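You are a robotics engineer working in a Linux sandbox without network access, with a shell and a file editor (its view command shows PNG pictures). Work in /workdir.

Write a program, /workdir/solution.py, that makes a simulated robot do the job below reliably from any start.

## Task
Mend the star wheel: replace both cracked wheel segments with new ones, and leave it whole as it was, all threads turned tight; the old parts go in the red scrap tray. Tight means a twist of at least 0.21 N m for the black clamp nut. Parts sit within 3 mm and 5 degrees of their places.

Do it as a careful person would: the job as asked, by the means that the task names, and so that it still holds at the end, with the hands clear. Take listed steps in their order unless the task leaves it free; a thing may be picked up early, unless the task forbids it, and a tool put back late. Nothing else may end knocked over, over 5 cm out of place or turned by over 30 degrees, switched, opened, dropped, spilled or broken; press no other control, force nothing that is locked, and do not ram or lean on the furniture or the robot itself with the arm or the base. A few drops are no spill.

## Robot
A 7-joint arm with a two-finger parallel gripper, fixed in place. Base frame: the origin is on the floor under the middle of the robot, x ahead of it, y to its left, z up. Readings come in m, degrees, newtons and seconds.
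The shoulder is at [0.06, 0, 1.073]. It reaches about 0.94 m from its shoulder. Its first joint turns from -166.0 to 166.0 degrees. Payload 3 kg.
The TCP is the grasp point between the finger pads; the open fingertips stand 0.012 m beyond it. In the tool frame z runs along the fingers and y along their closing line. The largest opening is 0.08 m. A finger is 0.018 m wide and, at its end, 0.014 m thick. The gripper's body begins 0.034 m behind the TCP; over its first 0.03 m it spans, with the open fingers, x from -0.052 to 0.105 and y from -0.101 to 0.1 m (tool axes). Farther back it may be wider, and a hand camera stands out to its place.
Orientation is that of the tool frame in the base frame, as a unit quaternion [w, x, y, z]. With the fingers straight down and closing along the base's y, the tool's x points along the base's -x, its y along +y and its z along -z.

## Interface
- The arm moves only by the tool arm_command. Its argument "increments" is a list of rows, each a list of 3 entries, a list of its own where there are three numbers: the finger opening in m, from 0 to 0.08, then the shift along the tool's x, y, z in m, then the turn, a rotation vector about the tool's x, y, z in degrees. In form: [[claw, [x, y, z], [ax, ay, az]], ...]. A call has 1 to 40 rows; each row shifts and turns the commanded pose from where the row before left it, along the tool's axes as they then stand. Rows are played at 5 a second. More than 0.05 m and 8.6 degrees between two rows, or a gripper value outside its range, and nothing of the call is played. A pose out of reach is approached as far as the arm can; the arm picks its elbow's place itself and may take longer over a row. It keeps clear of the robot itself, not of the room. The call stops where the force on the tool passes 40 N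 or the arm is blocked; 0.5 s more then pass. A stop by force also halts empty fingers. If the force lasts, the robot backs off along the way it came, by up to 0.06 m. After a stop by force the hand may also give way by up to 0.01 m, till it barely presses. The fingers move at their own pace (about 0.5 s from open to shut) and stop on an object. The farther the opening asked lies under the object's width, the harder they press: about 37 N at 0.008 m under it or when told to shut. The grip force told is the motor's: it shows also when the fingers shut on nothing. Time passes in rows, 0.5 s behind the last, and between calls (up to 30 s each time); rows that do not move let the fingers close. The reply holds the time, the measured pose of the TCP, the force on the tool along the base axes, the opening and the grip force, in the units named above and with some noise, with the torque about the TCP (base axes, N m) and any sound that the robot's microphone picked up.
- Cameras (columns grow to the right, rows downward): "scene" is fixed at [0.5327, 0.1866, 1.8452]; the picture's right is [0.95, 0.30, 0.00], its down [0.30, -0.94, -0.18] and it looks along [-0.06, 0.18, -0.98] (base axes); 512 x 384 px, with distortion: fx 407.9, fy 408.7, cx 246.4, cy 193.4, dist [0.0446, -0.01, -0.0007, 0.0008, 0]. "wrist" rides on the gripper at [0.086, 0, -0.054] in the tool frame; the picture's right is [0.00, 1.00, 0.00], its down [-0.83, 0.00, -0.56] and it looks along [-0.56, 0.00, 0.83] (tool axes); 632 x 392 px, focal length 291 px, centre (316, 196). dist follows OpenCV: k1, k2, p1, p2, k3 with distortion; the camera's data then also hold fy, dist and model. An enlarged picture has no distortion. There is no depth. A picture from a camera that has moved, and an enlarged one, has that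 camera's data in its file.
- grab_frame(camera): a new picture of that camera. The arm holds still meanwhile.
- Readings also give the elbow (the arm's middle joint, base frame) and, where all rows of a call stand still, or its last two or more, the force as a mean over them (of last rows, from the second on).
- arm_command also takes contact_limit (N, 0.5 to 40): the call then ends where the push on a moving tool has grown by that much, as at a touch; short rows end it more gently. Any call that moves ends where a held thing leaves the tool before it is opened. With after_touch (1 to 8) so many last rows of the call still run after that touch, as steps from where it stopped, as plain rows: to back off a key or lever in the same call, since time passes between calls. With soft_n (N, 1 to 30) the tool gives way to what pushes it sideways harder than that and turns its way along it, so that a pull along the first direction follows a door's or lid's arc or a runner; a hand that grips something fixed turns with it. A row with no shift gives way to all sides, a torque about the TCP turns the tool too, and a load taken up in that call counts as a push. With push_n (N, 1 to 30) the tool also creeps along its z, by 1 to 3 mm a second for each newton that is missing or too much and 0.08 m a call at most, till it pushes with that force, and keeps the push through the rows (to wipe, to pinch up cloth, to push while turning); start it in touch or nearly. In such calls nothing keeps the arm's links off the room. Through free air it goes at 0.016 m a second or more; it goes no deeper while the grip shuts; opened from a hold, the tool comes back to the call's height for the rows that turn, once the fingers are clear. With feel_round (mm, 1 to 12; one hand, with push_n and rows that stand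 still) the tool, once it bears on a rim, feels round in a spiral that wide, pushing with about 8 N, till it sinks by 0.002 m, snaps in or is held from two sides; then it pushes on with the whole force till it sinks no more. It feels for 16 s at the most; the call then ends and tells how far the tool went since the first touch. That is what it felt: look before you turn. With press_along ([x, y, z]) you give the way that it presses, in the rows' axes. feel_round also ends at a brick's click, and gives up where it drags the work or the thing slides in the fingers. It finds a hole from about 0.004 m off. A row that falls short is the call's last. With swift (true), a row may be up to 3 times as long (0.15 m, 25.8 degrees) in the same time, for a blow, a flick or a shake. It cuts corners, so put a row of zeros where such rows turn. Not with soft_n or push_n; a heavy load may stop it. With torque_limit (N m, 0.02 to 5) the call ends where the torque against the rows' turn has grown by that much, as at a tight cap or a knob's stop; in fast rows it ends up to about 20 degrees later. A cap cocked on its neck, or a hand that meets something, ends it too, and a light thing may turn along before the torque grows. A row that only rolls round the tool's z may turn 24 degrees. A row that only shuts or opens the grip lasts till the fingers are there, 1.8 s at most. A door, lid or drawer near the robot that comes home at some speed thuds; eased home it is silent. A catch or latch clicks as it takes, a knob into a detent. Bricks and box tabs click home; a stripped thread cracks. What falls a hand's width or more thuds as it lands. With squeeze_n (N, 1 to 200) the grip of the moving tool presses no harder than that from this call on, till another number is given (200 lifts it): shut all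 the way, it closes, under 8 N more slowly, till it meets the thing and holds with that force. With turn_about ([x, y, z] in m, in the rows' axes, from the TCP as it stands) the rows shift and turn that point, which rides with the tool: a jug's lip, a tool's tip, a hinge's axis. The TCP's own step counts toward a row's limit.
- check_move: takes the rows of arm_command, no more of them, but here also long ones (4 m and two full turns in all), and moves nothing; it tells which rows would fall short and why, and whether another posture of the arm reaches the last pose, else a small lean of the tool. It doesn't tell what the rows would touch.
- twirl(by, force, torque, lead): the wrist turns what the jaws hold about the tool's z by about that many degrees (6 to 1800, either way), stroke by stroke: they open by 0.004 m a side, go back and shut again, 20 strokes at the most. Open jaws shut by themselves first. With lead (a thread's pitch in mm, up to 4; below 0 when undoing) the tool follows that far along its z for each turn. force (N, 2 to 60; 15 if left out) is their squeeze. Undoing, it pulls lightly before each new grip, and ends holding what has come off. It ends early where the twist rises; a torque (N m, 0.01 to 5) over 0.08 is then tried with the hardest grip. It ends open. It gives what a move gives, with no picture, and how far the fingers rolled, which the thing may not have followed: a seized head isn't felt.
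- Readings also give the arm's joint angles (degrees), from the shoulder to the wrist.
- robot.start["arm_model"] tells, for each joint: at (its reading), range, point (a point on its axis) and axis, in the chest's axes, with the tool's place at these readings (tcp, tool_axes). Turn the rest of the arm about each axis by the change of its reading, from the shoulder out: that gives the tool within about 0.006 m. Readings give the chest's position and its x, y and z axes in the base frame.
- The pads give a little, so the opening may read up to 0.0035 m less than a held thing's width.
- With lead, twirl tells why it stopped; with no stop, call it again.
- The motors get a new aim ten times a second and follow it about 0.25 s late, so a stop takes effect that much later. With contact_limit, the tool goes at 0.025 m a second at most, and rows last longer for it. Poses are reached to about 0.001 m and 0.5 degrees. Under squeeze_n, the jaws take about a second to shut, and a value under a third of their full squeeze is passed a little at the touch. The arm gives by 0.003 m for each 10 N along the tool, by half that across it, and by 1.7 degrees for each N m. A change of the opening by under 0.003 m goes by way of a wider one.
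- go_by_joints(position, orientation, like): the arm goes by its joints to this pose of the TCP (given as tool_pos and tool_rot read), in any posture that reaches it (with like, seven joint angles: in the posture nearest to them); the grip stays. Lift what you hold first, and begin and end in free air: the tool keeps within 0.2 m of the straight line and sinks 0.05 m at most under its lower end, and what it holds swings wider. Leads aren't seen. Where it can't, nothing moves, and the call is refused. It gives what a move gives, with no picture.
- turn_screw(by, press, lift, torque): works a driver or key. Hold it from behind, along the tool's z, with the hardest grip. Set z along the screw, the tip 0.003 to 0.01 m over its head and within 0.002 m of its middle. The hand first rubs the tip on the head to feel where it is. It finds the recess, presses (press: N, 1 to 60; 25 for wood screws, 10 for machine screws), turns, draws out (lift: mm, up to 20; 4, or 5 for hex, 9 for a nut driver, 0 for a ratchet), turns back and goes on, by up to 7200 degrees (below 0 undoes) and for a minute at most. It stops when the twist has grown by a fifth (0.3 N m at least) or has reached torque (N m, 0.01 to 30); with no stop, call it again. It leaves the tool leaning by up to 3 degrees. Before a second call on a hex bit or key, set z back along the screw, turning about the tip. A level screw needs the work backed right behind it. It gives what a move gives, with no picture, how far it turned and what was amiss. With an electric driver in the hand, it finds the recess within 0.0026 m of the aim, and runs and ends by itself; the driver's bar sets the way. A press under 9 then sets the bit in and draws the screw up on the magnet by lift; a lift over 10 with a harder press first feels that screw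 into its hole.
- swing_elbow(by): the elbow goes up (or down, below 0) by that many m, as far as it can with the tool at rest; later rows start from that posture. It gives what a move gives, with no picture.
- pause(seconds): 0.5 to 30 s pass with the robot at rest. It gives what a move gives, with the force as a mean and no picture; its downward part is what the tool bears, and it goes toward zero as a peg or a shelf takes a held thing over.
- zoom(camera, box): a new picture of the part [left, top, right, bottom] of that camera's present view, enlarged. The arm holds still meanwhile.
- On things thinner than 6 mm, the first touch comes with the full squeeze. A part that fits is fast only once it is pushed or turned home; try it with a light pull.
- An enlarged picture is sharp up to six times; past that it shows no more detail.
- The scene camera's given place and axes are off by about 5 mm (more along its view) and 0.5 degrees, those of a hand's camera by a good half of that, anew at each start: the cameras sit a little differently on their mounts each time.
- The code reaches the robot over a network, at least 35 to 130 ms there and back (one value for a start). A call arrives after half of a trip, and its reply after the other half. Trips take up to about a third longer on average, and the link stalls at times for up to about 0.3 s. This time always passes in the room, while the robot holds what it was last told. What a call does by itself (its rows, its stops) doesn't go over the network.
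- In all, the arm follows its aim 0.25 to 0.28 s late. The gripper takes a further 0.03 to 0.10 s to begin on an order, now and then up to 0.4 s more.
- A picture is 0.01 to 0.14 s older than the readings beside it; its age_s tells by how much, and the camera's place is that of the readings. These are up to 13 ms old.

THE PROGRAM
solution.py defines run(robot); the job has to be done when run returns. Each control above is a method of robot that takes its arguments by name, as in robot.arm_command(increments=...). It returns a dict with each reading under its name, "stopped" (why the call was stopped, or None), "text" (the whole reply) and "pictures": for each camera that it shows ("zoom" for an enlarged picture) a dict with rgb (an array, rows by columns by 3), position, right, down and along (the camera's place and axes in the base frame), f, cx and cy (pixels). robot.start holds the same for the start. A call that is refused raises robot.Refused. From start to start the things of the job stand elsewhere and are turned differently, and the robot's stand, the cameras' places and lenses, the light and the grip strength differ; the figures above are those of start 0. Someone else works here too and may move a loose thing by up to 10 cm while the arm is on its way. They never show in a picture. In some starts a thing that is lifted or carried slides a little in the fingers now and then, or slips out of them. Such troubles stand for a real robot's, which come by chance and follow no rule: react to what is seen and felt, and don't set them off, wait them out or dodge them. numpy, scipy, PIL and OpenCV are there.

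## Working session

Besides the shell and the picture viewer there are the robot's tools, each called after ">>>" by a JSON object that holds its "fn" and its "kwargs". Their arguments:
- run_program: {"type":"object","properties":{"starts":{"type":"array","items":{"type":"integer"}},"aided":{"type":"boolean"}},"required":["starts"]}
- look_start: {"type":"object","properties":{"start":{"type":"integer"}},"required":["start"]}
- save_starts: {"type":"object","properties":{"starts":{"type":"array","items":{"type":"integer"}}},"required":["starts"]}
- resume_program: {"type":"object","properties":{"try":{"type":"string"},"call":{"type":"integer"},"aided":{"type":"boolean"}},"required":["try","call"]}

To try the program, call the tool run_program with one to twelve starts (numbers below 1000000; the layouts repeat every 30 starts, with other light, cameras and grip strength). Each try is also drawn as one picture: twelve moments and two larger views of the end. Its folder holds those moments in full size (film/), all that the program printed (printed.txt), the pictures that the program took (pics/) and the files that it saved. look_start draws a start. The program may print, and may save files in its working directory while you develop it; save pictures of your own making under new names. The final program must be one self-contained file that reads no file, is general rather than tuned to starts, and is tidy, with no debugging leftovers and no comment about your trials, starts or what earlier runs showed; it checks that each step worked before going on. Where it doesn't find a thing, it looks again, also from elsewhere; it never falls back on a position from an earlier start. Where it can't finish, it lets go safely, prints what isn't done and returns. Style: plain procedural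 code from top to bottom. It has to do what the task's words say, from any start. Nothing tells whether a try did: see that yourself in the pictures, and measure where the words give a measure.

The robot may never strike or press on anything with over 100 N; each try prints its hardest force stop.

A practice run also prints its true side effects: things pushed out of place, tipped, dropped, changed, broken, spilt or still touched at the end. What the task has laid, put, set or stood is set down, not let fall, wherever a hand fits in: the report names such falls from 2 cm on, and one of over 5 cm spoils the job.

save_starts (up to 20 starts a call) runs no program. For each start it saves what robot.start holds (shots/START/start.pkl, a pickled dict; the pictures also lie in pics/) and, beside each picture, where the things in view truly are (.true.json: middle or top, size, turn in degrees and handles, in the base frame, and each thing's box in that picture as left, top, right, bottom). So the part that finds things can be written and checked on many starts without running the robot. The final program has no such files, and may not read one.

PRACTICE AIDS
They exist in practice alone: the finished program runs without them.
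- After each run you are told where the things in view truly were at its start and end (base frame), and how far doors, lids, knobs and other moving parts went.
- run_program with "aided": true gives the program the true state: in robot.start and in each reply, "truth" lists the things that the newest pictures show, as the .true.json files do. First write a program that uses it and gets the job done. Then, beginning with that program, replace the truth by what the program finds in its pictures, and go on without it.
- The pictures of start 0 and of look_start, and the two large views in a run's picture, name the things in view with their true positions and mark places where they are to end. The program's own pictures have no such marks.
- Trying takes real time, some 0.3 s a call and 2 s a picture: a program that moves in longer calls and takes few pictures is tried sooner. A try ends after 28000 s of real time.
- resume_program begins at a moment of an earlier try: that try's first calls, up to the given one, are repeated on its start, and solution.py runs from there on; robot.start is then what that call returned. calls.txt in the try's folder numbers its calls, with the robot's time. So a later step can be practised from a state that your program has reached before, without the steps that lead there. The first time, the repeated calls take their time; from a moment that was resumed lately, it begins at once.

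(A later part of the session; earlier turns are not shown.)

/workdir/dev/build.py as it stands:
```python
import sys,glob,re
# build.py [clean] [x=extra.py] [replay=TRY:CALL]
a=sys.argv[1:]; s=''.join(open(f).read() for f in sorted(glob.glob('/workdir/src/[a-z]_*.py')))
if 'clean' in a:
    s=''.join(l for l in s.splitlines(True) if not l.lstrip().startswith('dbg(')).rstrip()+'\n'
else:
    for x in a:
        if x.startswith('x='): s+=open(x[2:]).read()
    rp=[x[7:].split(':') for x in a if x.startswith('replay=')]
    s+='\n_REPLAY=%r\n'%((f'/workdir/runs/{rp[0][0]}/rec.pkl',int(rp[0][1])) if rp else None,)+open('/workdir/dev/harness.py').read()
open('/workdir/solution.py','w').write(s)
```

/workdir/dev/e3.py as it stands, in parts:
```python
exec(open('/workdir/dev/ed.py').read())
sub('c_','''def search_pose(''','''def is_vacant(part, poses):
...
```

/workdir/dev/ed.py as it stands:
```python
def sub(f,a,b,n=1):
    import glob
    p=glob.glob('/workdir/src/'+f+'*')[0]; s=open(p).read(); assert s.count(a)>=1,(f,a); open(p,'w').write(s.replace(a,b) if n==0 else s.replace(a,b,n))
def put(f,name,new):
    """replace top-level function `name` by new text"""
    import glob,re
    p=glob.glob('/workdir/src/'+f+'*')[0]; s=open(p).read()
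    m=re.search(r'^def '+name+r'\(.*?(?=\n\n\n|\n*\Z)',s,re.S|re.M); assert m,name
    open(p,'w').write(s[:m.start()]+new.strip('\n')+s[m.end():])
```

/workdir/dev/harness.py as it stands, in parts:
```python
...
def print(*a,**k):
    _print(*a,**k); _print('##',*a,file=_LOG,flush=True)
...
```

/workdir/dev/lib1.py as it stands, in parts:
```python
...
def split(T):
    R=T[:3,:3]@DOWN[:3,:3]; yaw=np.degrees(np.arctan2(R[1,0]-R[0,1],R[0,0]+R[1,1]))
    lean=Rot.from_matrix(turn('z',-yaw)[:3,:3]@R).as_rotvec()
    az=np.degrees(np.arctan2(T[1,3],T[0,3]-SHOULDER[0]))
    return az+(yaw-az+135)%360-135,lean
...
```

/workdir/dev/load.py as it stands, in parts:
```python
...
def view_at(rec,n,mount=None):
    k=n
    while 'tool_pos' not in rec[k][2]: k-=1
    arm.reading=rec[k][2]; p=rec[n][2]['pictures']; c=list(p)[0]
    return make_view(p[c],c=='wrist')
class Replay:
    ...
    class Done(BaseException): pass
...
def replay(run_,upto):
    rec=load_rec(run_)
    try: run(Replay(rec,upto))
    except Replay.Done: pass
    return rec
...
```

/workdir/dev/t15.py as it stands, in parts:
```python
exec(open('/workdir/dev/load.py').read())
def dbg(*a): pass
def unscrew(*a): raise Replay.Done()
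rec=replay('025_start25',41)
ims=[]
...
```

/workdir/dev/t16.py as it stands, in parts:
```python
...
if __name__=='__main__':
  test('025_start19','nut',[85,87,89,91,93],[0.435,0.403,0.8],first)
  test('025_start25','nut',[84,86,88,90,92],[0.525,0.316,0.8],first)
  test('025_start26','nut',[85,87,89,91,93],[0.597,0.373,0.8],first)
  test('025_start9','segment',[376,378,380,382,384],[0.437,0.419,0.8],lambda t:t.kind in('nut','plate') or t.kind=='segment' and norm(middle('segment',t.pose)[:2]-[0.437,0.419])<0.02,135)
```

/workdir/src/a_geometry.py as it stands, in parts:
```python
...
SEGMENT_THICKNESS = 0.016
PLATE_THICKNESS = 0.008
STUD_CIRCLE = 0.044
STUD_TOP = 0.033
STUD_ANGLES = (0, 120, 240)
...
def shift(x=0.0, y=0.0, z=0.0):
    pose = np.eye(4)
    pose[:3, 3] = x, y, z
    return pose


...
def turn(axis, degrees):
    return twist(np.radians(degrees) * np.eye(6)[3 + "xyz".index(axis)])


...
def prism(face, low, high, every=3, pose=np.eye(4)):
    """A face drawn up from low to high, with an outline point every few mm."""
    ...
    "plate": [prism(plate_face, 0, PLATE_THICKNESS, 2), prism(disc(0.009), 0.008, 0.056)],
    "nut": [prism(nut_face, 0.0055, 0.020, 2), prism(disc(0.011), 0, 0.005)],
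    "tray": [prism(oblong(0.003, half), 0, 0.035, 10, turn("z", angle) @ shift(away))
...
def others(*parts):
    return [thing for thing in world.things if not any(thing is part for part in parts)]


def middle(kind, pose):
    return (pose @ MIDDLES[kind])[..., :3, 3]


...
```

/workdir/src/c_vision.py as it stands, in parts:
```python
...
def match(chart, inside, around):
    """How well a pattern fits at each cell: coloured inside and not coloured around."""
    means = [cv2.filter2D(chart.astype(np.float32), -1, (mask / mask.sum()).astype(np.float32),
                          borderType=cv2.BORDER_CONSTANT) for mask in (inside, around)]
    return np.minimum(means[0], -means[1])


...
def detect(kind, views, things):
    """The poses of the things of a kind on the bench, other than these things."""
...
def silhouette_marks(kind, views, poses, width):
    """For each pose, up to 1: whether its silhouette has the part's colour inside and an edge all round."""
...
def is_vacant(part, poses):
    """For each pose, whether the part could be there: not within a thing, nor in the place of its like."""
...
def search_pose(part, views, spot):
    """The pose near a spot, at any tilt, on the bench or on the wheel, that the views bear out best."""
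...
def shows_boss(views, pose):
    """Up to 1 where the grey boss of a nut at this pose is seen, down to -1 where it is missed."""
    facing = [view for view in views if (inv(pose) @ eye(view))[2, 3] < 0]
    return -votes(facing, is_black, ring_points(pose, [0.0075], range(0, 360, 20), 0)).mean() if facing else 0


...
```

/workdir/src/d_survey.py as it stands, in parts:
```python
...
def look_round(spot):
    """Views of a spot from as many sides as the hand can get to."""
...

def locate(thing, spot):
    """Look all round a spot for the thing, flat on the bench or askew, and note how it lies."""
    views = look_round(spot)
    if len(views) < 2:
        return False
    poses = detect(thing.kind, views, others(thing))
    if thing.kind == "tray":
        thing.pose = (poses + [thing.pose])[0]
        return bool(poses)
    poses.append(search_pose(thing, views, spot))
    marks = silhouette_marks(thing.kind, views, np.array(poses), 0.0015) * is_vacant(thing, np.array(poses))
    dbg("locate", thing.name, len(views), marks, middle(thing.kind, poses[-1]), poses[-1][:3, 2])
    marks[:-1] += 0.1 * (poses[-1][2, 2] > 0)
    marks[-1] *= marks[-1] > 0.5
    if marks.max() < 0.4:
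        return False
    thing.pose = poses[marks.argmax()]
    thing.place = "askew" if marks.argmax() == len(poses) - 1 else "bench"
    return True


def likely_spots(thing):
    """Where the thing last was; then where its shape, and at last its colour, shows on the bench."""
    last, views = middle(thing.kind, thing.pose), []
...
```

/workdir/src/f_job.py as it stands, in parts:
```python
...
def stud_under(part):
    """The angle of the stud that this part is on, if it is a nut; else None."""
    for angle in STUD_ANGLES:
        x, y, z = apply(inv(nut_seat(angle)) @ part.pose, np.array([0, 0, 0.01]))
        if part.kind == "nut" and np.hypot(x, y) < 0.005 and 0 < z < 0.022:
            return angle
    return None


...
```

View /workdir/dev/m.png

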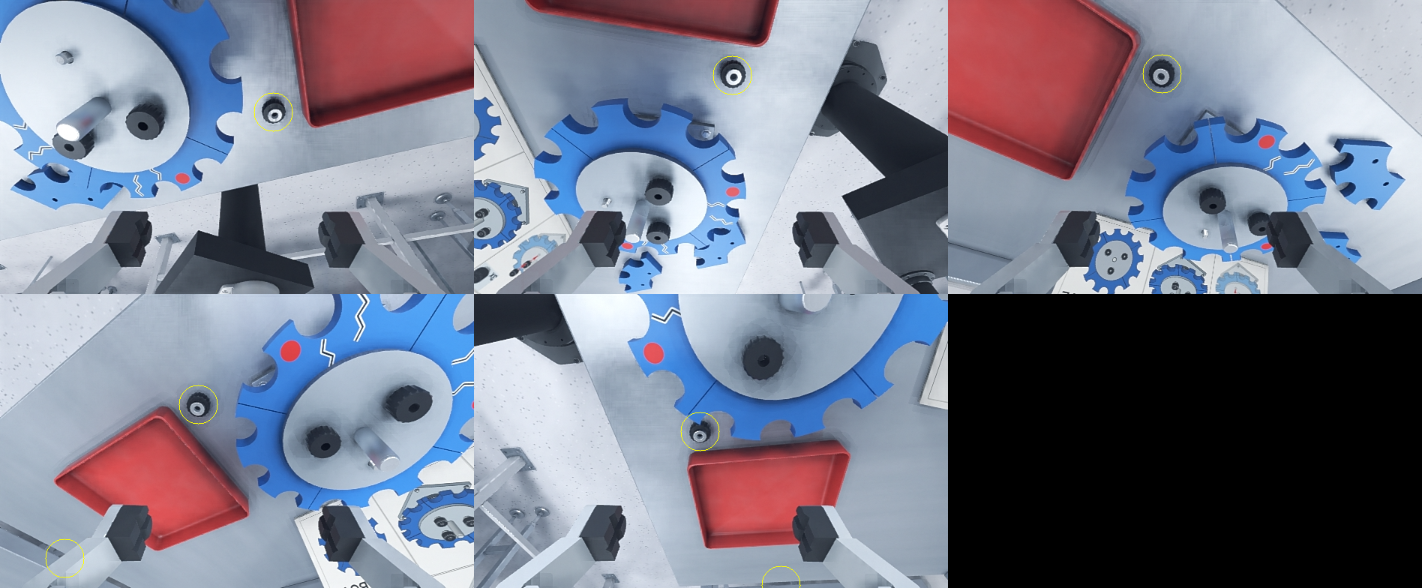

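```bash
cd /workdir && cat > dev/e4.py <<'E'
exec(open('/workdir/dev/ed.py').read())
put('d_','locate','''
def locate(thing, spot):
    """Look all round a spot for the thing, flat on the bench or askew, and note how it lies."""
    kind, views = thing.kind, look_round(spot)
    if len(views) < 2:
        return False
    flat = [pose for pose in detect(kind, views, others(thing)) if norm((middle(kind, pose) - spot)[:2]) < 0.16]
    if kind == "tray":
        thing.pose = (flat + [thing.pose])[0]
        return bool(flat)
    poses = np.array(flat + [search_pose(thing, views, spot)])
    marks = silhouette_marks(kind, views, poses, 0.0015) * is_vacant(thing, poses)
    dbg("locate", thing.name, len(views), marks, middle(kind, poses[-1]), poses[-1][:3, 2])
    marks[:-1] += 0.1
    marks[-1] *= marks[-1] > 0.5
    if marks.max() < 0.4:
        return False
    thing.pose, thing.place = poses[marks.argmax()], "bench" if marks.argmax() < len(flat) else "askew"
    upside_down = thing.pose @ shift(z=NUT_HEIGHT) @ turn("x", 180)
    if kind == "nut" and thing.place == "bench" and shows_boss(views, upside_down) > 0:
        thing.pose, thing.place = upside_down, "askew"
    return True
''')
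sub('a_','PLATE_THICKNESS = 0.008\n','PLATE_THICKNESS = 0.008\nNUT_HEIGHT = 0.020\n')
sub('a_','prism(nut_face, 0.0055, 0.020, 2)','prism(nut_face, 0.0055, NUT_HEIGHT, 2)')
sub('f_','np.array([0, 0, 0.01]))','np.array([0, 0, NUT_HEIGHT / 2]))')
E
python3 dev/e4.py; cat > dev/t17.py <<'E'
exec(open('/workdir/dev/load.py').read())
def dbg(*a): pass
def unscrew(*a): raise Replay.Done()
import re
# boss evidence on every recorded flat nut
for r in ('025_start25','025_start26','025_start9','025_start19','024_start11'):
    rec=replay(r,41); n=0
    for l in open(f'/workdir/runs/{r}/log.txt'):
        m=re.match(r'(\d+) ',l)
        if m: n=int(m[1])
        if l.startswith('# locate nut 5'):
            views=[view_at(rec,k) for k in range(n-8,n+1,2)]
            for t in rec[n][2]['truth']:
                if 'nut' in t['name'] and t['centre'][2]<0.752 and norm(np.array(t['centre'])[:2]-views[2].hand[:2,3])<0.16:
                    p=shift(*t['centre'][:2],0.74); print(r,n,t['tilt'],round(shows_boss(views,p@shift(z=0.02)@turn('x',180)),2))
E
python3 dev/t17.py
```

```text
025_start25 92 180 1.0
025_start25 160 180 1.0
025_start25 160 0 -1.0
025_start26 162 0 -1.0
025_start26 250 0 -1.0
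025_start26 250 0 -1.0
025_start26 275 0 -1.0
025_start26 275 0 -1.0
025_start26 302 0 -1.0
025_start26 302 0 -1.0
025_start9 119 0 -1.0
025_start9 230 0 -1.0
025_start9 256 0 -1.0
025_start19 163 0 -0.82
024_start11 117 0 -0.99
024_start11 232 0 -0.81
024_start11 232 0 -1.0
024_start11 362 0 -1.0
024_start11 362 0 -1.0
```

```bash
cd /workdir && python3 dev/build.py
```

```text
(no output)
```

>>> {"fn": "run_program", "kwargs": {"starts": [39,49,55,56,59,48]}}

```text
start 39: the program ran to its end; ended at 1559 s after 799 calls; force stops 0; side effects: none; picture: runs/026_start39/film.png
truly, at the start (base frame, m): blue wheel segment middle [0.558, 0.417, 0.81], turned -45.0 degrees; blue wheel segment middle [0.285, 0.556, 0.748], turned -116.0 degrees; blue wheel segment middle [0.586, 0.469, 0.748], turned -59.0 degrees; blue wheel segment middle [0.558, 0.297, 0.81], turned -135.0 degrees; round clamp plate middle [0.499, 0.357, 0.846], turned -45.0 degrees; black clamp nut middle [0.53, 0.388, 0.836], turned -45.0 degrees; black clamp nut middle [0.456, 0.368, 0.836], turned -45.0 degrees; black clamp nut middle [0.51, 0.315, 0.836], turned -45.0 degrees; cracked wheel segment middle [0.439, 0.417, 0.81], turned 45.0 degrees; cracked wheel segment middle [0.439, 0.297, 0.81], turned 135.0 degrees; red scrap tray top [0.711, 0.145, 0.744], turned -45.0 degrees; red scrap tray middle [0.711, 0.145, 0.757], turned -45.0 degrees
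truly, at the end (base frame, m): blue wheel segment middle [0.558, 0.417, 0.81], turned -45.0 degrees; blue wheel segment middle [0.438, 0.417, 0.81], turned 45.0 degrees; blue wheel segment middle [0.439, 0.297, 0.81], turned 135.0 degrees; blue wheel segment middle [0.558, 0.297, 0.81], turned -135.0 degrees; round clamp plate middle [0.499, 0.358, 0.846], turned -45.0 degrees; black clamp nut middle [0.53, 0.388, 0.836], turned -3.0 degrees; black clamp nut middle [0.456, 0.368, 0.836], turned -15.0 degrees; black clamp nut middle [0.51, 0.315, 0.836], turned -9.0 degrees; cracked wheel segment middle [0.677, 0.181, 0.752], turned 45.0 degrees; cracked wheel segment middle [0.748, 0.11, 0.752], turned -135.0 degrees; red scrap tray top [0.711, 0.145, 0.744], turned -45.0 degrees; red scrap tray middle [0.711, 0.145, 0.757], turned -45.0 degrees
The segment is in the way of the new segment.
Looking for the new segment.
Looking for the new segment.
The segment slipped out.
The wheel is mended, its nuts are tight and the cracked segments lie in the tray.

start 49: the program ran to its end; ended at 1157 s after 566 calls; force stops 0; side effects: none; picture: runs/026_start49/film.png
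truly, at the start (base frame, m): blue wheel segment middle [0.417, 0.488, 0.81], turned -45.0 degrees; blue wheel segment middle [0.158, 0.698, 0.748], turned 114.0 degrees; blue wheel segment middle [-0.009, 0.623, 0.748], turned 119.0 degrees; blue wheel segment middle [0.417, 0.368, 0.81], turned -135.0 degrees; round clamp plate middle [0.357, 0.428, 0.846], turned -45.0 degrees; black clamp nut middle [0.388, 0.459, 0.836], turned -45.0 degrees; black clamp nut middle [0.315, 0.439, 0.836], turned -45.0 degrees; black clamp nut middle [0.368, 0.385, 0.836], turned -45.0 degrees; cracked wheel segment middle [0.297, 0.488, 0.81], turned 45.0 degrees; cracked wheel segment middle [0.297, 0.368, 0.81], turned 135.0 degrees; red scrap tray top [0.569, 0.216, 0.744], turned -45.0 degrees
truly, at the end (base frame, m): blue wheel segment middle [0.417, 0.488, 0.81], turned -45.0 degrees; blue wheel segment middle [0.297, 0.368, 0.81], turned 135.0 degrees; blue wheel segment middle [0.297, 0.488, 0.81], turned 45.0 degrees; blue wheel segment middle [0.417, 0.368, 0.81], turned -135.0 degrees; round clamp plate middle [0.357, 0.429, 0.846], turned -45.0 degrees; black clamp nut middle [0.388, 0.459, 0.836], turned -18.0 degrees; black clamp nut middle [0.315, 0.439, 0.836], turned -11.0 degrees; black clamp nut middle [0.368, 0.385, 0.836], turned -23.0 degrees; cracked wheel segment middle [0.535, 0.25, 0.752], turned 45.0 degrees; cracked wheel segment middle [0.603, 0.179, 0.752], turned -135.0 degrees; red scrap tray top [0.569, 0.216, 0.744], turned -45.0 degrees; red scrap tray middle [0.569, 0.216, 0.757], turned -45.0 degrees
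The wheel is mended, its nuts are tight and the cracked segments lie in the tray.

start 55: the program ran to its end; ended at 1197 s after 613 calls; force stops 0; side effects: none; picture: runs/026_start55/film.png
truly, at the start (base frame, m): blue wheel segment middle [0.558, 0.488, 0.81], turned -45.0 degrees; blue wheel segment middle [0.28, 0.698, 0.748], turned -61.0 degrees; blue wheel segment middle [0.265, 0.477, 0.748], turned -61.0 degrees; blue wheel segment middle [0.558, 0.368, 0.81], turned -135.0 degrees; round clamp plate middle [0.499, 0.428, 0.846], turned -45.0 degrees; black clamp nut middle [0.53, 0.459, 0.836], turned -45.0 degrees; black clamp nut middle [0.456, 0.439, 0.836], turned -45.0 degrees; black clamp nut middle [0.51, 0.385, 0.836], turned -45.0 degrees; cracked wheel segment middle [0.439, 0.488, 0.81], turned 45.0 degrees; cracked wheel segment middle [0.439, 0.368, 0.81], turned 135.0 degrees; red scrap tray top [0.711, 0.216, 0.744], turned -45.0 degrees
truly, at the end (base frame, m): blue wheel segment middle [0.558, 0.488, 0.81], turned -45.0 degrees; blue wheel segment middle [0.438, 0.488, 0.81], turned 45.0 degrees; blue wheel segment middle [0.438, 0.368, 0.81], turned 135.0 degrees; blue wheel segment middle [0.559, 0.368, 0.81], turned -135.0 degrees; round clamp plate middle [0.498, 0.429, 0.846], turned -45.0 degrees; black clamp nut middle [0.53, 0.459, 0.836], turned -14.0 degrees; black clamp nut middle [0.456, 0.439, 0.836], turned -5.0 degrees; black clamp nut middle [0.51, 0.385, 0.836], turned -16.0 degrees; cracked wheel segment middle [0.675, 0.249, 0.752], turned 45.0 degrees; cracked wheel segment middle [0.749, 0.182, 0.752], turned -135.0 degrees; red scrap tray top [0.711, 0.216, 0.744], turned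 -45.0 degrees; red scrap tray middle [0.711, 0.216, 0.757], turned -45.0 degrees
Looking for the nut.
The wheel is mended, its nuts are tight and the cracked segments lie in the tray.

start 56: the program ran to its end; ended at 1124 s after 572 calls; force stops 0; side effects: none; picture: runs/026_start56/film.png
truly, at the start (base frame, m): blue wheel segment middle [0.629, 0.488, 0.81], turned -45.0 degrees; blue wheel segment middle [0.445, 0.67, 0.748], turned 60.0 degrees; blue wheel segment middle [0.278, 0.565, 0.748], turned 157.0 degrees; blue wheel segment middle [0.629, 0.368, 0.81], turned -135.0 degrees; round clamp plate middle [0.569, 0.428, 0.846], turned -45.0 degrees; black clamp nut middle [0.6, 0.459, 0.836], turned -45.0 degrees; black clamp nut middle [0.527, 0.439, 0.836], turned -45.0 degrees; black clamp nut middle [0.581, 0.385, 0.836], turned -45.0 degrees; cracked wheel segment middle [0.509, 0.488, 0.81], turned 45.0 degrees; cracked wheel segment middle [0.509, 0.368, 0.81], turned 135.0 degrees; red scrap tray top [0.781, 0.216, 0.744], turned -45.0 degrees
truly, at the end (base frame, m): blue wheel segment middle [0.629, 0.488, 0.81], turned -45.0 degrees; blue wheel segment middle [0.509, 0.368, 0.81], turned 135.0 degrees; blue wheel segment middle [0.509, 0.488, 0.81], turned 45.0 degrees; blue wheel segment middle [0.629, 0.368, 0.81], turned -135.0 degrees; round clamp plate middle [0.569, 0.427, 0.846], turned -45.0 degrees; black clamp nut middle [0.6, 0.459, 0.836], turned 1.0 degrees; black clamp nut middle [0.527, 0.439, 0.836], turned -36.0 degrees; black clamp nut middle [0.581, 0.385, 0.836], turned -21.0 degrees; cracked wheel segment middle [0.748, 0.248, 0.752], turned 45.0 degrees; cracked wheel segment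 middle [0.818, 0.179, 0.752], turned -135.0 degrees; red scrap tray top [0.781, 0.216, 0.744], turned -45.0 degrees; red scrap tray middle [0.781, 0.216, 0.757], turned -45.0 degrees
The wheel is mended, its nuts are tight and the cracked segments lie in the tray.

start 59: the program ran to its end; ended at 1130 s after 576 calls; force stops 0; side effects: none; picture: runs/026_start59/film.png
truly, at the start (base frame, m): blue wheel segment middle [0.452, 0.452, 0.81], turned -45.0 degrees; blue wheel segment middle [0.299, 0.589, 0.748], turned 35.0 degrees; blue wheel segment middle [0.119, 0.48, 0.748], turned -52.0 degrees; blue wheel segment middle [0.452, 0.333, 0.81], turned -135.0 degrees; round clamp plate middle [0.392, 0.393, 0.846], turned -45.0 degrees; black clamp nut middle [0.423, 0.424, 0.836], turned -45.0 degrees; black clamp nut middle [0.35, 0.404, 0.836], turned -45.0 degrees; black clamp nut middle [0.404, 0.35, 0.836], turned -45.0 degrees; cracked wheel segment middle [0.333, 0.452, 0.81], turned 45.0 degrees; cracked wheel segment middle [0.333, 0.333, 0.81], turned 135.0 degrees; red scrap tray top [0.605, 0.18, 0.744], turned -45.0 degrees
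truly, at the end (base frame, m): blue wheel segment middle [0.452, 0.452, 0.81], turned -45.0 degrees; blue wheel segment middle [0.333, 0.332, 0.81], turned 136.0 degrees; blue wheel segment middle [0.333, 0.453, 0.81], turned 45.0 degrees; blue wheel segment middle [0.452, 0.333, 0.81], turned -135.0 degrees; round clamp plate middle [0.393, 0.392, 0.846], turned -45.0 degrees; black clamp nut middle [0.423, 0.424, 0.836], turned -4.0 degrees; black clamp nut middle [0.35, 0.404, 0.836], turned -13.0 degrees; black clamp nut middle [0.404, 0.35, 0.836], turned -11.0 degrees; cracked wheel segment middle [0.573, 0.213, 0.752], turned 45.0 degrees; cracked wheel segment middle [0.643, 0.143, 0.752], turned -135.0 degrees; red scrap tray top [0.605, 0.18, 0.744], turned -45.0 degrees; red scrap tray middle [0.605, 0.18, 0.757], turned -45.0 degrees
The wheel is mended, its nuts are tight and the cracked segments lie in the tray.

start 48: the program ran to its end; ended at 1270 s after 627 calls; force stops 0; side effects: none; picture: runs/026_start48/film.png
truly, at the start (base frame, m): blue wheel segment middle [0.558, 0.417, 0.81], turned -45.0 degrees; blue wheel segment middle [0.467, 0.642, 0.748], turned -116.0 degrees; blue wheel segment middle [0.276, 0.502, 0.748], turned 103.0 degrees; blue wheel segment middle [0.558, 0.297, 0.81], turned -135.0 degrees; round clamp plate middle [0.499, 0.357, 0.846], turned -45.0 degrees; black clamp nut middle [0.53, 0.388, 0.836], turned -45.0 degrees; black clamp nut middle [0.456, 0.368, 0.836], turned -45.0 degrees; black clamp nut middle [0.51, 0.315, 0.836], turned -45.0 degrees; cracked wheel segment middle [0.439, 0.417, 0.81], turned 45.0 degrees; cracked wheel segment middle [0.439, 0.297, 0.81],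 turned 135.0 degrees; red scrap tray top [0.711, 0.145, 0.744], turned -45.0 degrees
truly, at the end (base frame, m): blue wheel segment middle [0.558, 0.417, 0.81], turned -45.0 degrees; blue wheel segment middle [0.439, 0.417, 0.81], turned 45.0 degrees; blue wheel segment middle [0.439, 0.297, 0.81], turned 135.0 degrees; blue wheel segment middle [0.558, 0.297, 0.81], turned -135.0 degrees; round clamp plate middle [0.498, 0.357, 0.846], turned -45.0 degrees; black clamp nut middle [0.53, 0.388, 0.836], turned -13.0 degrees; black clamp nut middle [0.456, 0.368, 0.836], turned -40.0 degrees; black clamp nut middle [0.51, 0.315, 0.836], turned -6.0 degrees; cracked wheel segment middle [0.677, 0.177, 0.752], turned 45.0 degrees; cracked wheel segment middle [0.747, 0.108, 0.752], turned -135.0 degrees; red scrap tray top [0.711, 0.145, 0.744], turned -45.0 degrees; red scrap tray middle [0.711, 0.145, 0.757], turned -45.0 degrees
The wheel is mended, its nuts are tight and the cracked segments lie in the tray.
```

View /workdir/runs/026_start39/film.png

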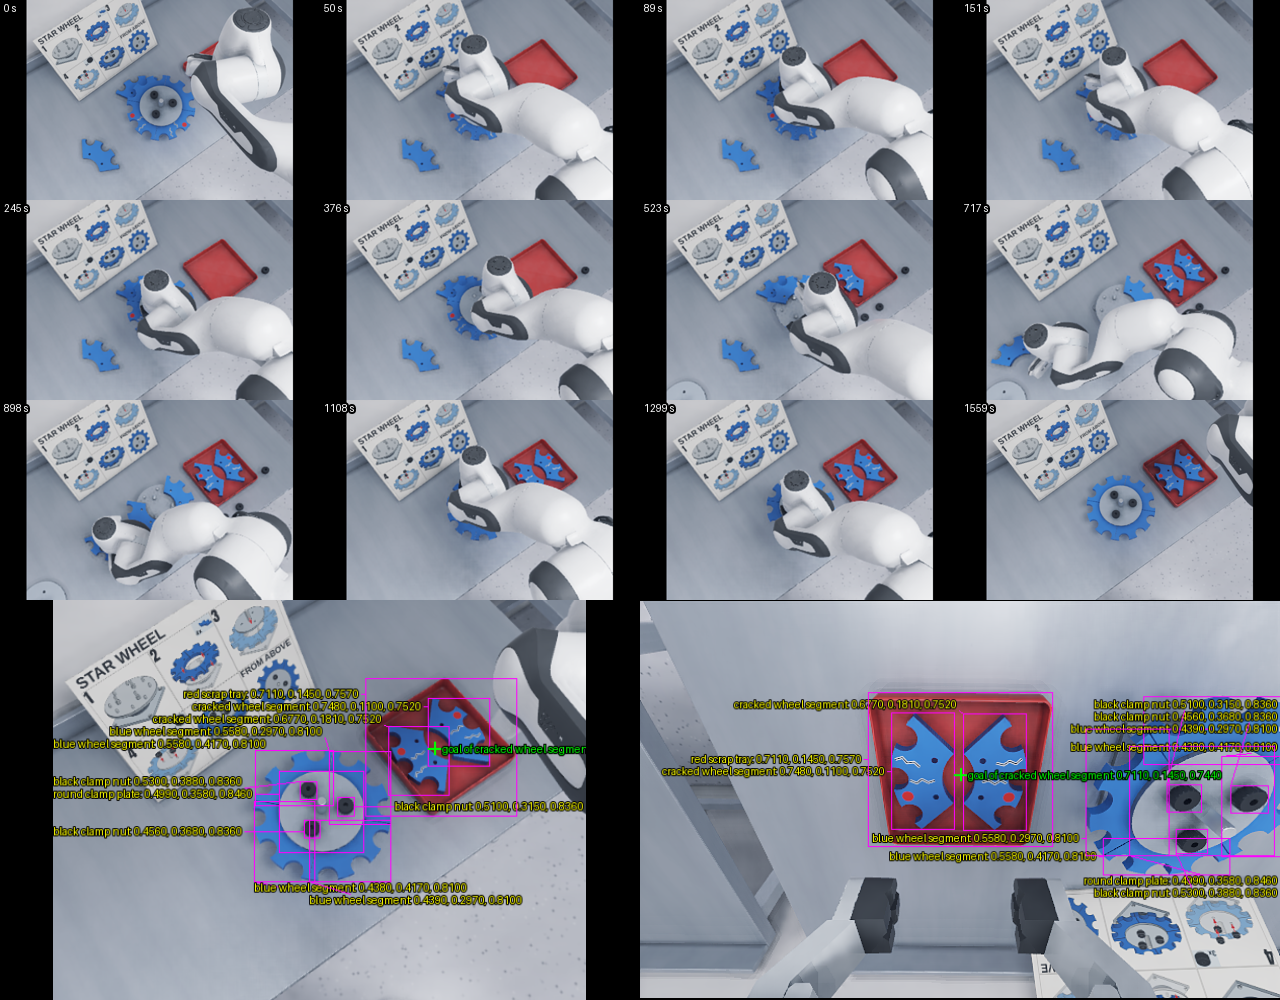

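```bash
cd /workdir; grep -n "^##\|^# grasp\|^# locate\|^# seat\|^# turned" runs/026_start39/log.txt | cut -c1-170; grep -c . runs/026_start39/log.txt; for s in 49 55 56 59 48; do grep -h "^# seat\|^# turned" runs/026_start$s/log.txt | cut -c1-60 | tr '\n' ';'; echo; done
```

```text
252:# grasp plate wheel [0.    0.    0.045] [ 0.  0. -1.] [0. 0.] [0.4987 0.3571 0.8177]
274:# grasp cracked segment wheel [0.0816 0.     0.015 ] [ 0.  0. -1.] [0. 0.] [0.4987 0.3571 0.8017]
298:# grasp cracked segment wheel [0.0816 0.     0.015 ] [ 0.  0. -1.] [0. 0.] [0.4987 0.3571 0.8017]
323:## The segment is in the way of the new segment.
324:# grasp segment wheel [ 0.0707 -0.0408  0.015 ] [ 0.  0. -1.] [0. 0.] [0.4987 0.3571 0.8017]
349:# grasp new segment bench [0.1159 0.0311 0.0164] [ 0.1677  0.0449 -0.9848] [ 0.026 -0.015] [0.5138 0.4266 0.7397]
354:## Looking for the new segment.
373:# locate new segment 5 [0.7597 0.7539] [0.5885 0.4716 0.7395] [-0.0268  0.0032  0.9996]
374:# grasp new segment bench [0.1159 0.0311 0.0164] [-0.1677 -0.0449 -0.9848] [ 0.0354 -0.0354] [0.5137 0.4251 0.7397]
399:## Looking for the new segment.
418:# locate new segment 5 [0.6744 0.6637] [0.1268 0.5138 0.7389] [ 0.0122 -0.0226  0.9997]
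419:# grasp new segment bench [0.0816 0.     0.015 ] [ 0.  0. -1.] [0. 0.] [0.1896 0.4519 0.7397]
445:# seat new segment [ 0.6596 -0.4344  0.069 ]
451:# grasp new segment bench [0.0816 0.     0.015 ] [ 0.  0. -1.] [0. 0.] [0.2088 0.5931 0.7397]
472:# seat new segment [ 0.0577 -0.0024  0.2787]
478:# grasp segment bench [ 0.0707 -0.0408  0.015 ] [ 0.  0. -1.] [0. 0.] [0.214  0.6659 0.7397]
505:# grasp segment bench [ 0.0707 -0.0408  0.015 ] [ 0.  0. -1.] [0. 0.] [0.3414 0.4525 0.7397]
531:# grasp segment bench [ 0.0707 -0.0408  0.015 ] [ 0.  0. -1.] [0. 0.] [0.3415 0.4516 0.7397]
545:## The segment slipped out.
566:# locate segment 5 [0.7236 0.7478] [0.3237 0.534  0.7382] [-0.0102 -0.0284  0.9995]
580:# grasp segment bench [0.0707 0.0408 0.015 ] [ 0.  0. -1.] [0. 0.] [0.3419 0.4472 0.7397]
610:# grasp segment bench [0.0707 0.0408 0.015 ] [ 0.  0. -1.] [0. 0.] [0.4024 0.514  0.7397]
640:# grasp segment bench [0.0707 0.0408 0.015 ] [ 0.  0. -1.] [0. 0.] [0.4026 0.5143 0.7397]
665:# seat segment [ 0.7791  1.7917 15.2945]
673:# seat segment [1.1005 0.3056 0.007 ]
693:# grasp plate bench [0.    0.    0.045] [ 0.  0. -1.] [0. 0.] [0.084  0.7056 0.7397]
716:# seat plate [0.7581 0.2165 0.2749]
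722:# grasp nut bench [0.    0.    0.018] [ 0.  0. -1.] [0. 0.] [ 0.7564 -0.044   0.7397]
799:# turned 2180.341319027469
800:# grasp nut bench [0.    0.    0.018] [ 0.  0. -1.] [0. 0.] [0.5202 0.1032 0.7397]
878:# turned 2182.691114102128
879:# grasp nut bench [0.    0.    0.018] [ 0.  0. -1.] [0. 0.] [0.5737 0.049  0.7397]
955:# turned 2187.364403463261
976:## The wheel is mended, its nuts are tight and the cracked segments lie in the tray.
976
# seat new segment [-0.0388 -0.6083 -0.1068];# seat new segment [0.3053 0.1598 0.0491];# seat plate [0.899  0.1018 0.2144];# turned 2186.866424222652;# turned 2190.051037170251;# turned 2185.2923861799513;
# seat new segment [0.4551 0.0031 0.3045];# seat new segment [0.4161 0.2928 0.0084];# seat plate [ 0.7143  0.6561 -0.066 ];# turned 2187.5424129627295;# turned 2187.092503323427;# turned 2191.1474184251983;
# seat new segment [-0.2056 -0.7007  0.4473];# seat new segment [ 0.5491 -0.5805  1.6208];# seat plate [-1.1672  0.0438  0.393 ];# turned 2182.297548994898;# turned 2179.869930810555;# turned 2194.3700868585292;
# seat new segment [-0.0289 -0.5075  0.6837];# seat new segment [ 0.0668 -0.0093  0.1945];# seat plate [-0.0712 -0.6023  0.2036];# turned 2172.8092611319516;# turned 2191.347284517232;# turned 2197.7651929430467;
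# seat new segment [0.4612 0.613  0.4024];# seat new segment [ 0.6393 -0.5002  0.3611];# seat plate [-0.3339  0.1027  0.2218];# turned 2188.4986896797577;# turned 2224.0520476503607;# turned 2194.835024659234;
```

```bash
cd /workdir && sed -n '478,680p' runs/026_start39/log.txt | grep "^#" | grep -v "^# refine" | cut -c1-150; grep -h "^# in hand" runs/026_start{49,55,56,59,48}/log.txt | awk '{print $4,$5,$6}' | sort | tr '\n' ';'; sed -n '345,373p' runs/026_start39/log.txt | grep "^#" | cut -c1-120
```

```text
# grasp segment bench [ 0.0707 -0.0408  0.015 ] [ 0.  0. -1.] [0. 0.] [0.214  0.6659 0.7397]
# in hand segment 0.89 25 [-0.7429 -0.3054 -0.7601] [-0.635  -0.5721  0.1092]
# in hand segment 0.89 25 [-0.753  -0.3222 -0.7451] [-0.6274 -0.5892  0.1174]
# in hand segment 0.93 28 [-0.9117 -0.4727 -0.6632] [-0.8619 -0.8863 -0.1171]
# in hand segment 0.93 28 [-0.8729 -0.4282 -0.7285] [-0.9145 -0.8383 -0.1316]
# grasp segment bench [ 0.0707 -0.0408  0.015 ] [ 0.  0. -1.] [0. 0.] [0.3414 0.4525 0.7397]
# in hand segment 0.91 29 [ 0.1256 -0.3026  1.43  ] [-0.4575 -0.0551 -0.7012]
# in hand segment 0.91 29 [ 0.1534 -0.2614  1.3845] [-0.4372 -0.0237 -0.6305]
# in hand segment 0.91 29 [ 0.0052 -0.511   1.5153] [-0.9012 -0.5727 -1.1644]
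# in hand segment 0.88 29 [ 0.0175 -0.5145  1.5047] [-0.9114 -0.6312 -1.191 ]
# grasp segment bench [ 0.0707 -0.0408  0.015 ] [ 0.  0. -1.] [0. 0.] [0.3415 0.4516 0.7397]
## The segment slipped out.
# locate segment 5 [0.7236 0.7478] [0.3237 0.534  0.7382] [-0.0102 -0.0284  0.9995]
# grasp segment bench [0.0707 0.0408 0.015 ] [ 0.  0. -1.] [0. 0.] [0.3419 0.4472 0.7397]
# in hand segment 0.9 28 [-0.1496  0.6146  1.9747] [ 0.4016 -0.476  -0.1287]
# in hand segment 0.9 28 [-0.1579  0.6207  1.9858] [ 0.3912 -0.4796 -0.1358]
# in hand segment 0.82 28 [-0.4176  0.8743  2.3022] [ 0.5861 -0.8075  0.2037]
# in hand segment 0.82 28 [-0.428   0.8717  2.3188] [ 0.5946 -0.8215  0.2418]
# grasp segment bench [0.0707 0.0408 0.015 ] [ 0.  0. -1.] [0. 0.] [0.4024 0.514  0.7397]
# in hand segment 0.93 28 [0.3722 0.4384 0.8776] [ 1.0095 -0.5126  0.64  ]
# in hand segment 0.93 28 [0.2831 0.5153 1.001 ] [ 0.803  -0.5457  0.4809]
# in hand segment 0.85 28 [-0.307   0.9292  1.7126] [ 0.3549 -0.9593  0.3764]
# in hand segment 0.85 28 [-0.2906  0.9175  1.695 ] [ 0.3826 -0.956   0.401 ]
# grasp segment bench [0.0707 0.0408 0.015 ] [ 0.  0. -1.] [0. 0.] [0.4026 0.5143 0.7397]
# in hand segment 0.73 24 [0.0514 0.1841 3.155 ] [ 0.511   1.6842 -0.0425]
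# in hand segment 0.89 31 [-0.4532  0.5184  3.9072] [ 0.1456  2.3999 -0.4775]
# seat segment [ 0.7791  1.7917 15.2945]
# in hand segment 1.0 35 [-0.0513  0.0801  0.0348] [ 0.1226 -0.0835  0.0655]
# seat segment [1.1005 0.3056 0.007 ]
nut 0.19 7;nut 0.58 21;nut 0.76 28;nut 0.76 29;nut 0.76 29;nut 0.76 29;nut 0.79 31;nut 0.85 34;nut 0.87 33;nut 0.87 33;nut 0.87 34;nut 0.88 35;nut 0.9 36;nut 0.92 37;nut 0.95 38;nut 0.95 39;nut 0.98 39;nut 0.98 39;nut 0.98 39;nut 0.98 39;nut 1.0 15;nut 1.0 30;nut 1.0 35;nut 1.0 35;nut 1.0 36;nut 1.0 37;nut 1.0 37;nut 1.0 38;nut 1.0 38;nut 1.0 38;nut 1.0 39;nut 1.0 39;nut 1.0 39;nut 1.0 39;nut 1.0 41;plate 0.57 121;plate 0.68 142;plate 0.69 144;plate 0.71 150;plate 0.76 162;plate 0.85 179;plate 0.87 183;plate 0.87 183;plate 0.87 183;plate 0.9 188;segment 0.86 44;segment 0.9 57;segment 0.91 52;segment 0.92 54;segment 0.94 47;segment 0.94 60;segment 0.96 44;segment 0.96 45;segment 0.96 46;segment 0.96 50;segment 0.96 53;segment 0.96 55;segment 0.97 57;segment 0.97 61;segment 0.98 41;segment 0.98 44;segment 0.98 51;segment 0.98 54;segment 0.98 56;segment 0.98 56;# refine segment 0.91 120 [ 0.002  -0.0009 -0.0056]
# grasp new segment bench [0.1159 0.0311 0.0164] [ 0.1677  0.0449 -0.9848] [ 0.026 -0.015] [0.5138 0.4266 0.7397]
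# refine segment 0.52 67 [-0.0009 -0.0012  0.0034]
## Looking for the new segment.
# refine segment 0.76 516 [-0.0003 -0.0011 -0.0283]
# refine segment 0.49 250 [ 0.0004 -0.0041 -0.0275]
# refine segment 0.16 103 [ 0.0038  0.0054 -0.03  ]
# refine segment 0.09 62 [0.0035 0.0043 0.0394]
# refine segment 0.16 95 [-0.0083  0.0026 -0.039 ]
# refine segment 0.22 86 [ 0.0083 -0.0018  0.0896]
# refine segment 0.25 93 [ 0.0007 -0.0034  0.0283]
# refine segment 0.09 67 [0.0034 0.0002 0.0311]
# locate new segment 5 [0.7597 0.7539] [0.5885 0.4716 0.7395] [-0.0268  0.0032  0.9996]
```

```bash
cd /workdir && cat > dev/shares.py <<'E'
import sys,re,glob,collections
D=collections.defaultdict(list)
for f in sorted(sum((glob.glob(f'/workdir/runs/{p}*/log.txt') for p in sys.argv[1:]),[])):
    who=''
    for l in open(f):
        m=re.match(r'(\d+) (\S+)',l)
        if m: who=m[2].split('/'); n=m[1]
        m=re.match(r'# (refine|in hand) (\w+) ([\d.]+) (\d+)',l)
        if m and ('confirm' in who or 'check_in_hand' in who): D[m[1],m[2],who[-3]].append((float(m[3]),int(m[4]),f.split('/')[-2][4:].replace('start','')+':'+n))
        m=re.match(r'# tray ([\d.e-]+)',l)
        if m: D['tray','',''].append((-round(float(m[1]),3),0,f.split('/')[-2]+':'+n))
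for k,v in sorted(D.items()): print(k,len(v),'min count',min(x[1] for x in v),' '.join(f'{a}/{b}@{c}' for a,b,c in sorted(v)[:7]))
E
python3 dev/shares.py 026 023
```

```text
('in hand', 'nut', 'carry_over') 80 min count 4 0.11/4@13:142 0.19/7@48:461 0.47/16@39:727 0.58/21@48:461 0.62/25@18:82 0.64/25@13:82 0.64/25@4:433
('in hand', 'plate', 'carry_over') 27 min count 90 0.43/90@16:226 0.44/93@15:225 0.44/93@15:225 0.51/108@16:226 0.54/114@4:222 0.55/115@4:222 0.55/117@18:218
('in hand', 'segment', 'carry_over') 74 min count 24 0.41/35@16:297 0.73/24@39:520 0.82/28@39:476 0.82/28@39:476 0.85/28@39:499 0.85/28@39:499 0.86/44@49:291
('refine', 'nut', 'park') 40 min count 31 0.62/31@13:87 0.72/36@15:82 0.74/37@13:147 0.74/37@18:87 0.84/42@18:208 0.86/43@13:208 0.86/43@4:86
('refine', 'nut', 'pick_up') 45 min count 0 0.0/0@15:500 0.0/0@18:496 0.0/0@55:517 0.76/38@13:438 0.82/41@13:362 0.82/41@15:526 0.84/42@13:512
('refine', 'plate', 'park') 12 min count 200 0.78/200@18:223 0.82/208@16:231 0.82/212@15:230 0.83/207@48:231 0.87/226@49:221 0.89/226@59:228 0.91/231@4:227
('refine', 'plate', 'pick_up') 18 min count 154 0.79/201@18:313 0.81/212@49:316 0.82/212@15:321 0.83/216@16:332 0.85/222@48:327 0.92/239@20:304 0.93/235@4:322
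('refine', 'plate', 'put_in_place') 12 min count 156 1.0/156@59:348 1.0/174@20:323 1.0/185@49:341 1.0/196@55:350 1.0/213@48:353 1.0/226@13:359 1.0/226@15:341
('refine', 'segment', 'park') 7 min count 86 0.73/96@39:504 0.75/100@39:424 0.76/100@39:405 0.78/105@39:481 0.83/86@13:283 0.86/96@16:302 0.91/120@39:291
('refine', 'segment', 'pick_up') 47 min count 59 0.52/67@39:294 0.56/59@39:274 0.69/100@16:270 0.76/99@39:408 0.76/99@39:427 0.76/110@16:305 0.77/101@39:484
('refine', 'segment', 'put_in_place') 25 min count 90 0.85/106@15:290 0.9/97@18:310 0.9/97@55:314 0.9/98@16:329 0.9/113@48:287 0.9/114@16:286 0.9/114@18:286
('tray', '', '') 24 min count 0 -0.013/0@026_start59:245 -0.012/0@023_start16:243 -0.01/0@023_start4:238 -0.009/0@026_start56:236 -0.008/0@023_start15:246 -0.008/0@023_start20:236 -0.007/0@023_start13:241
```

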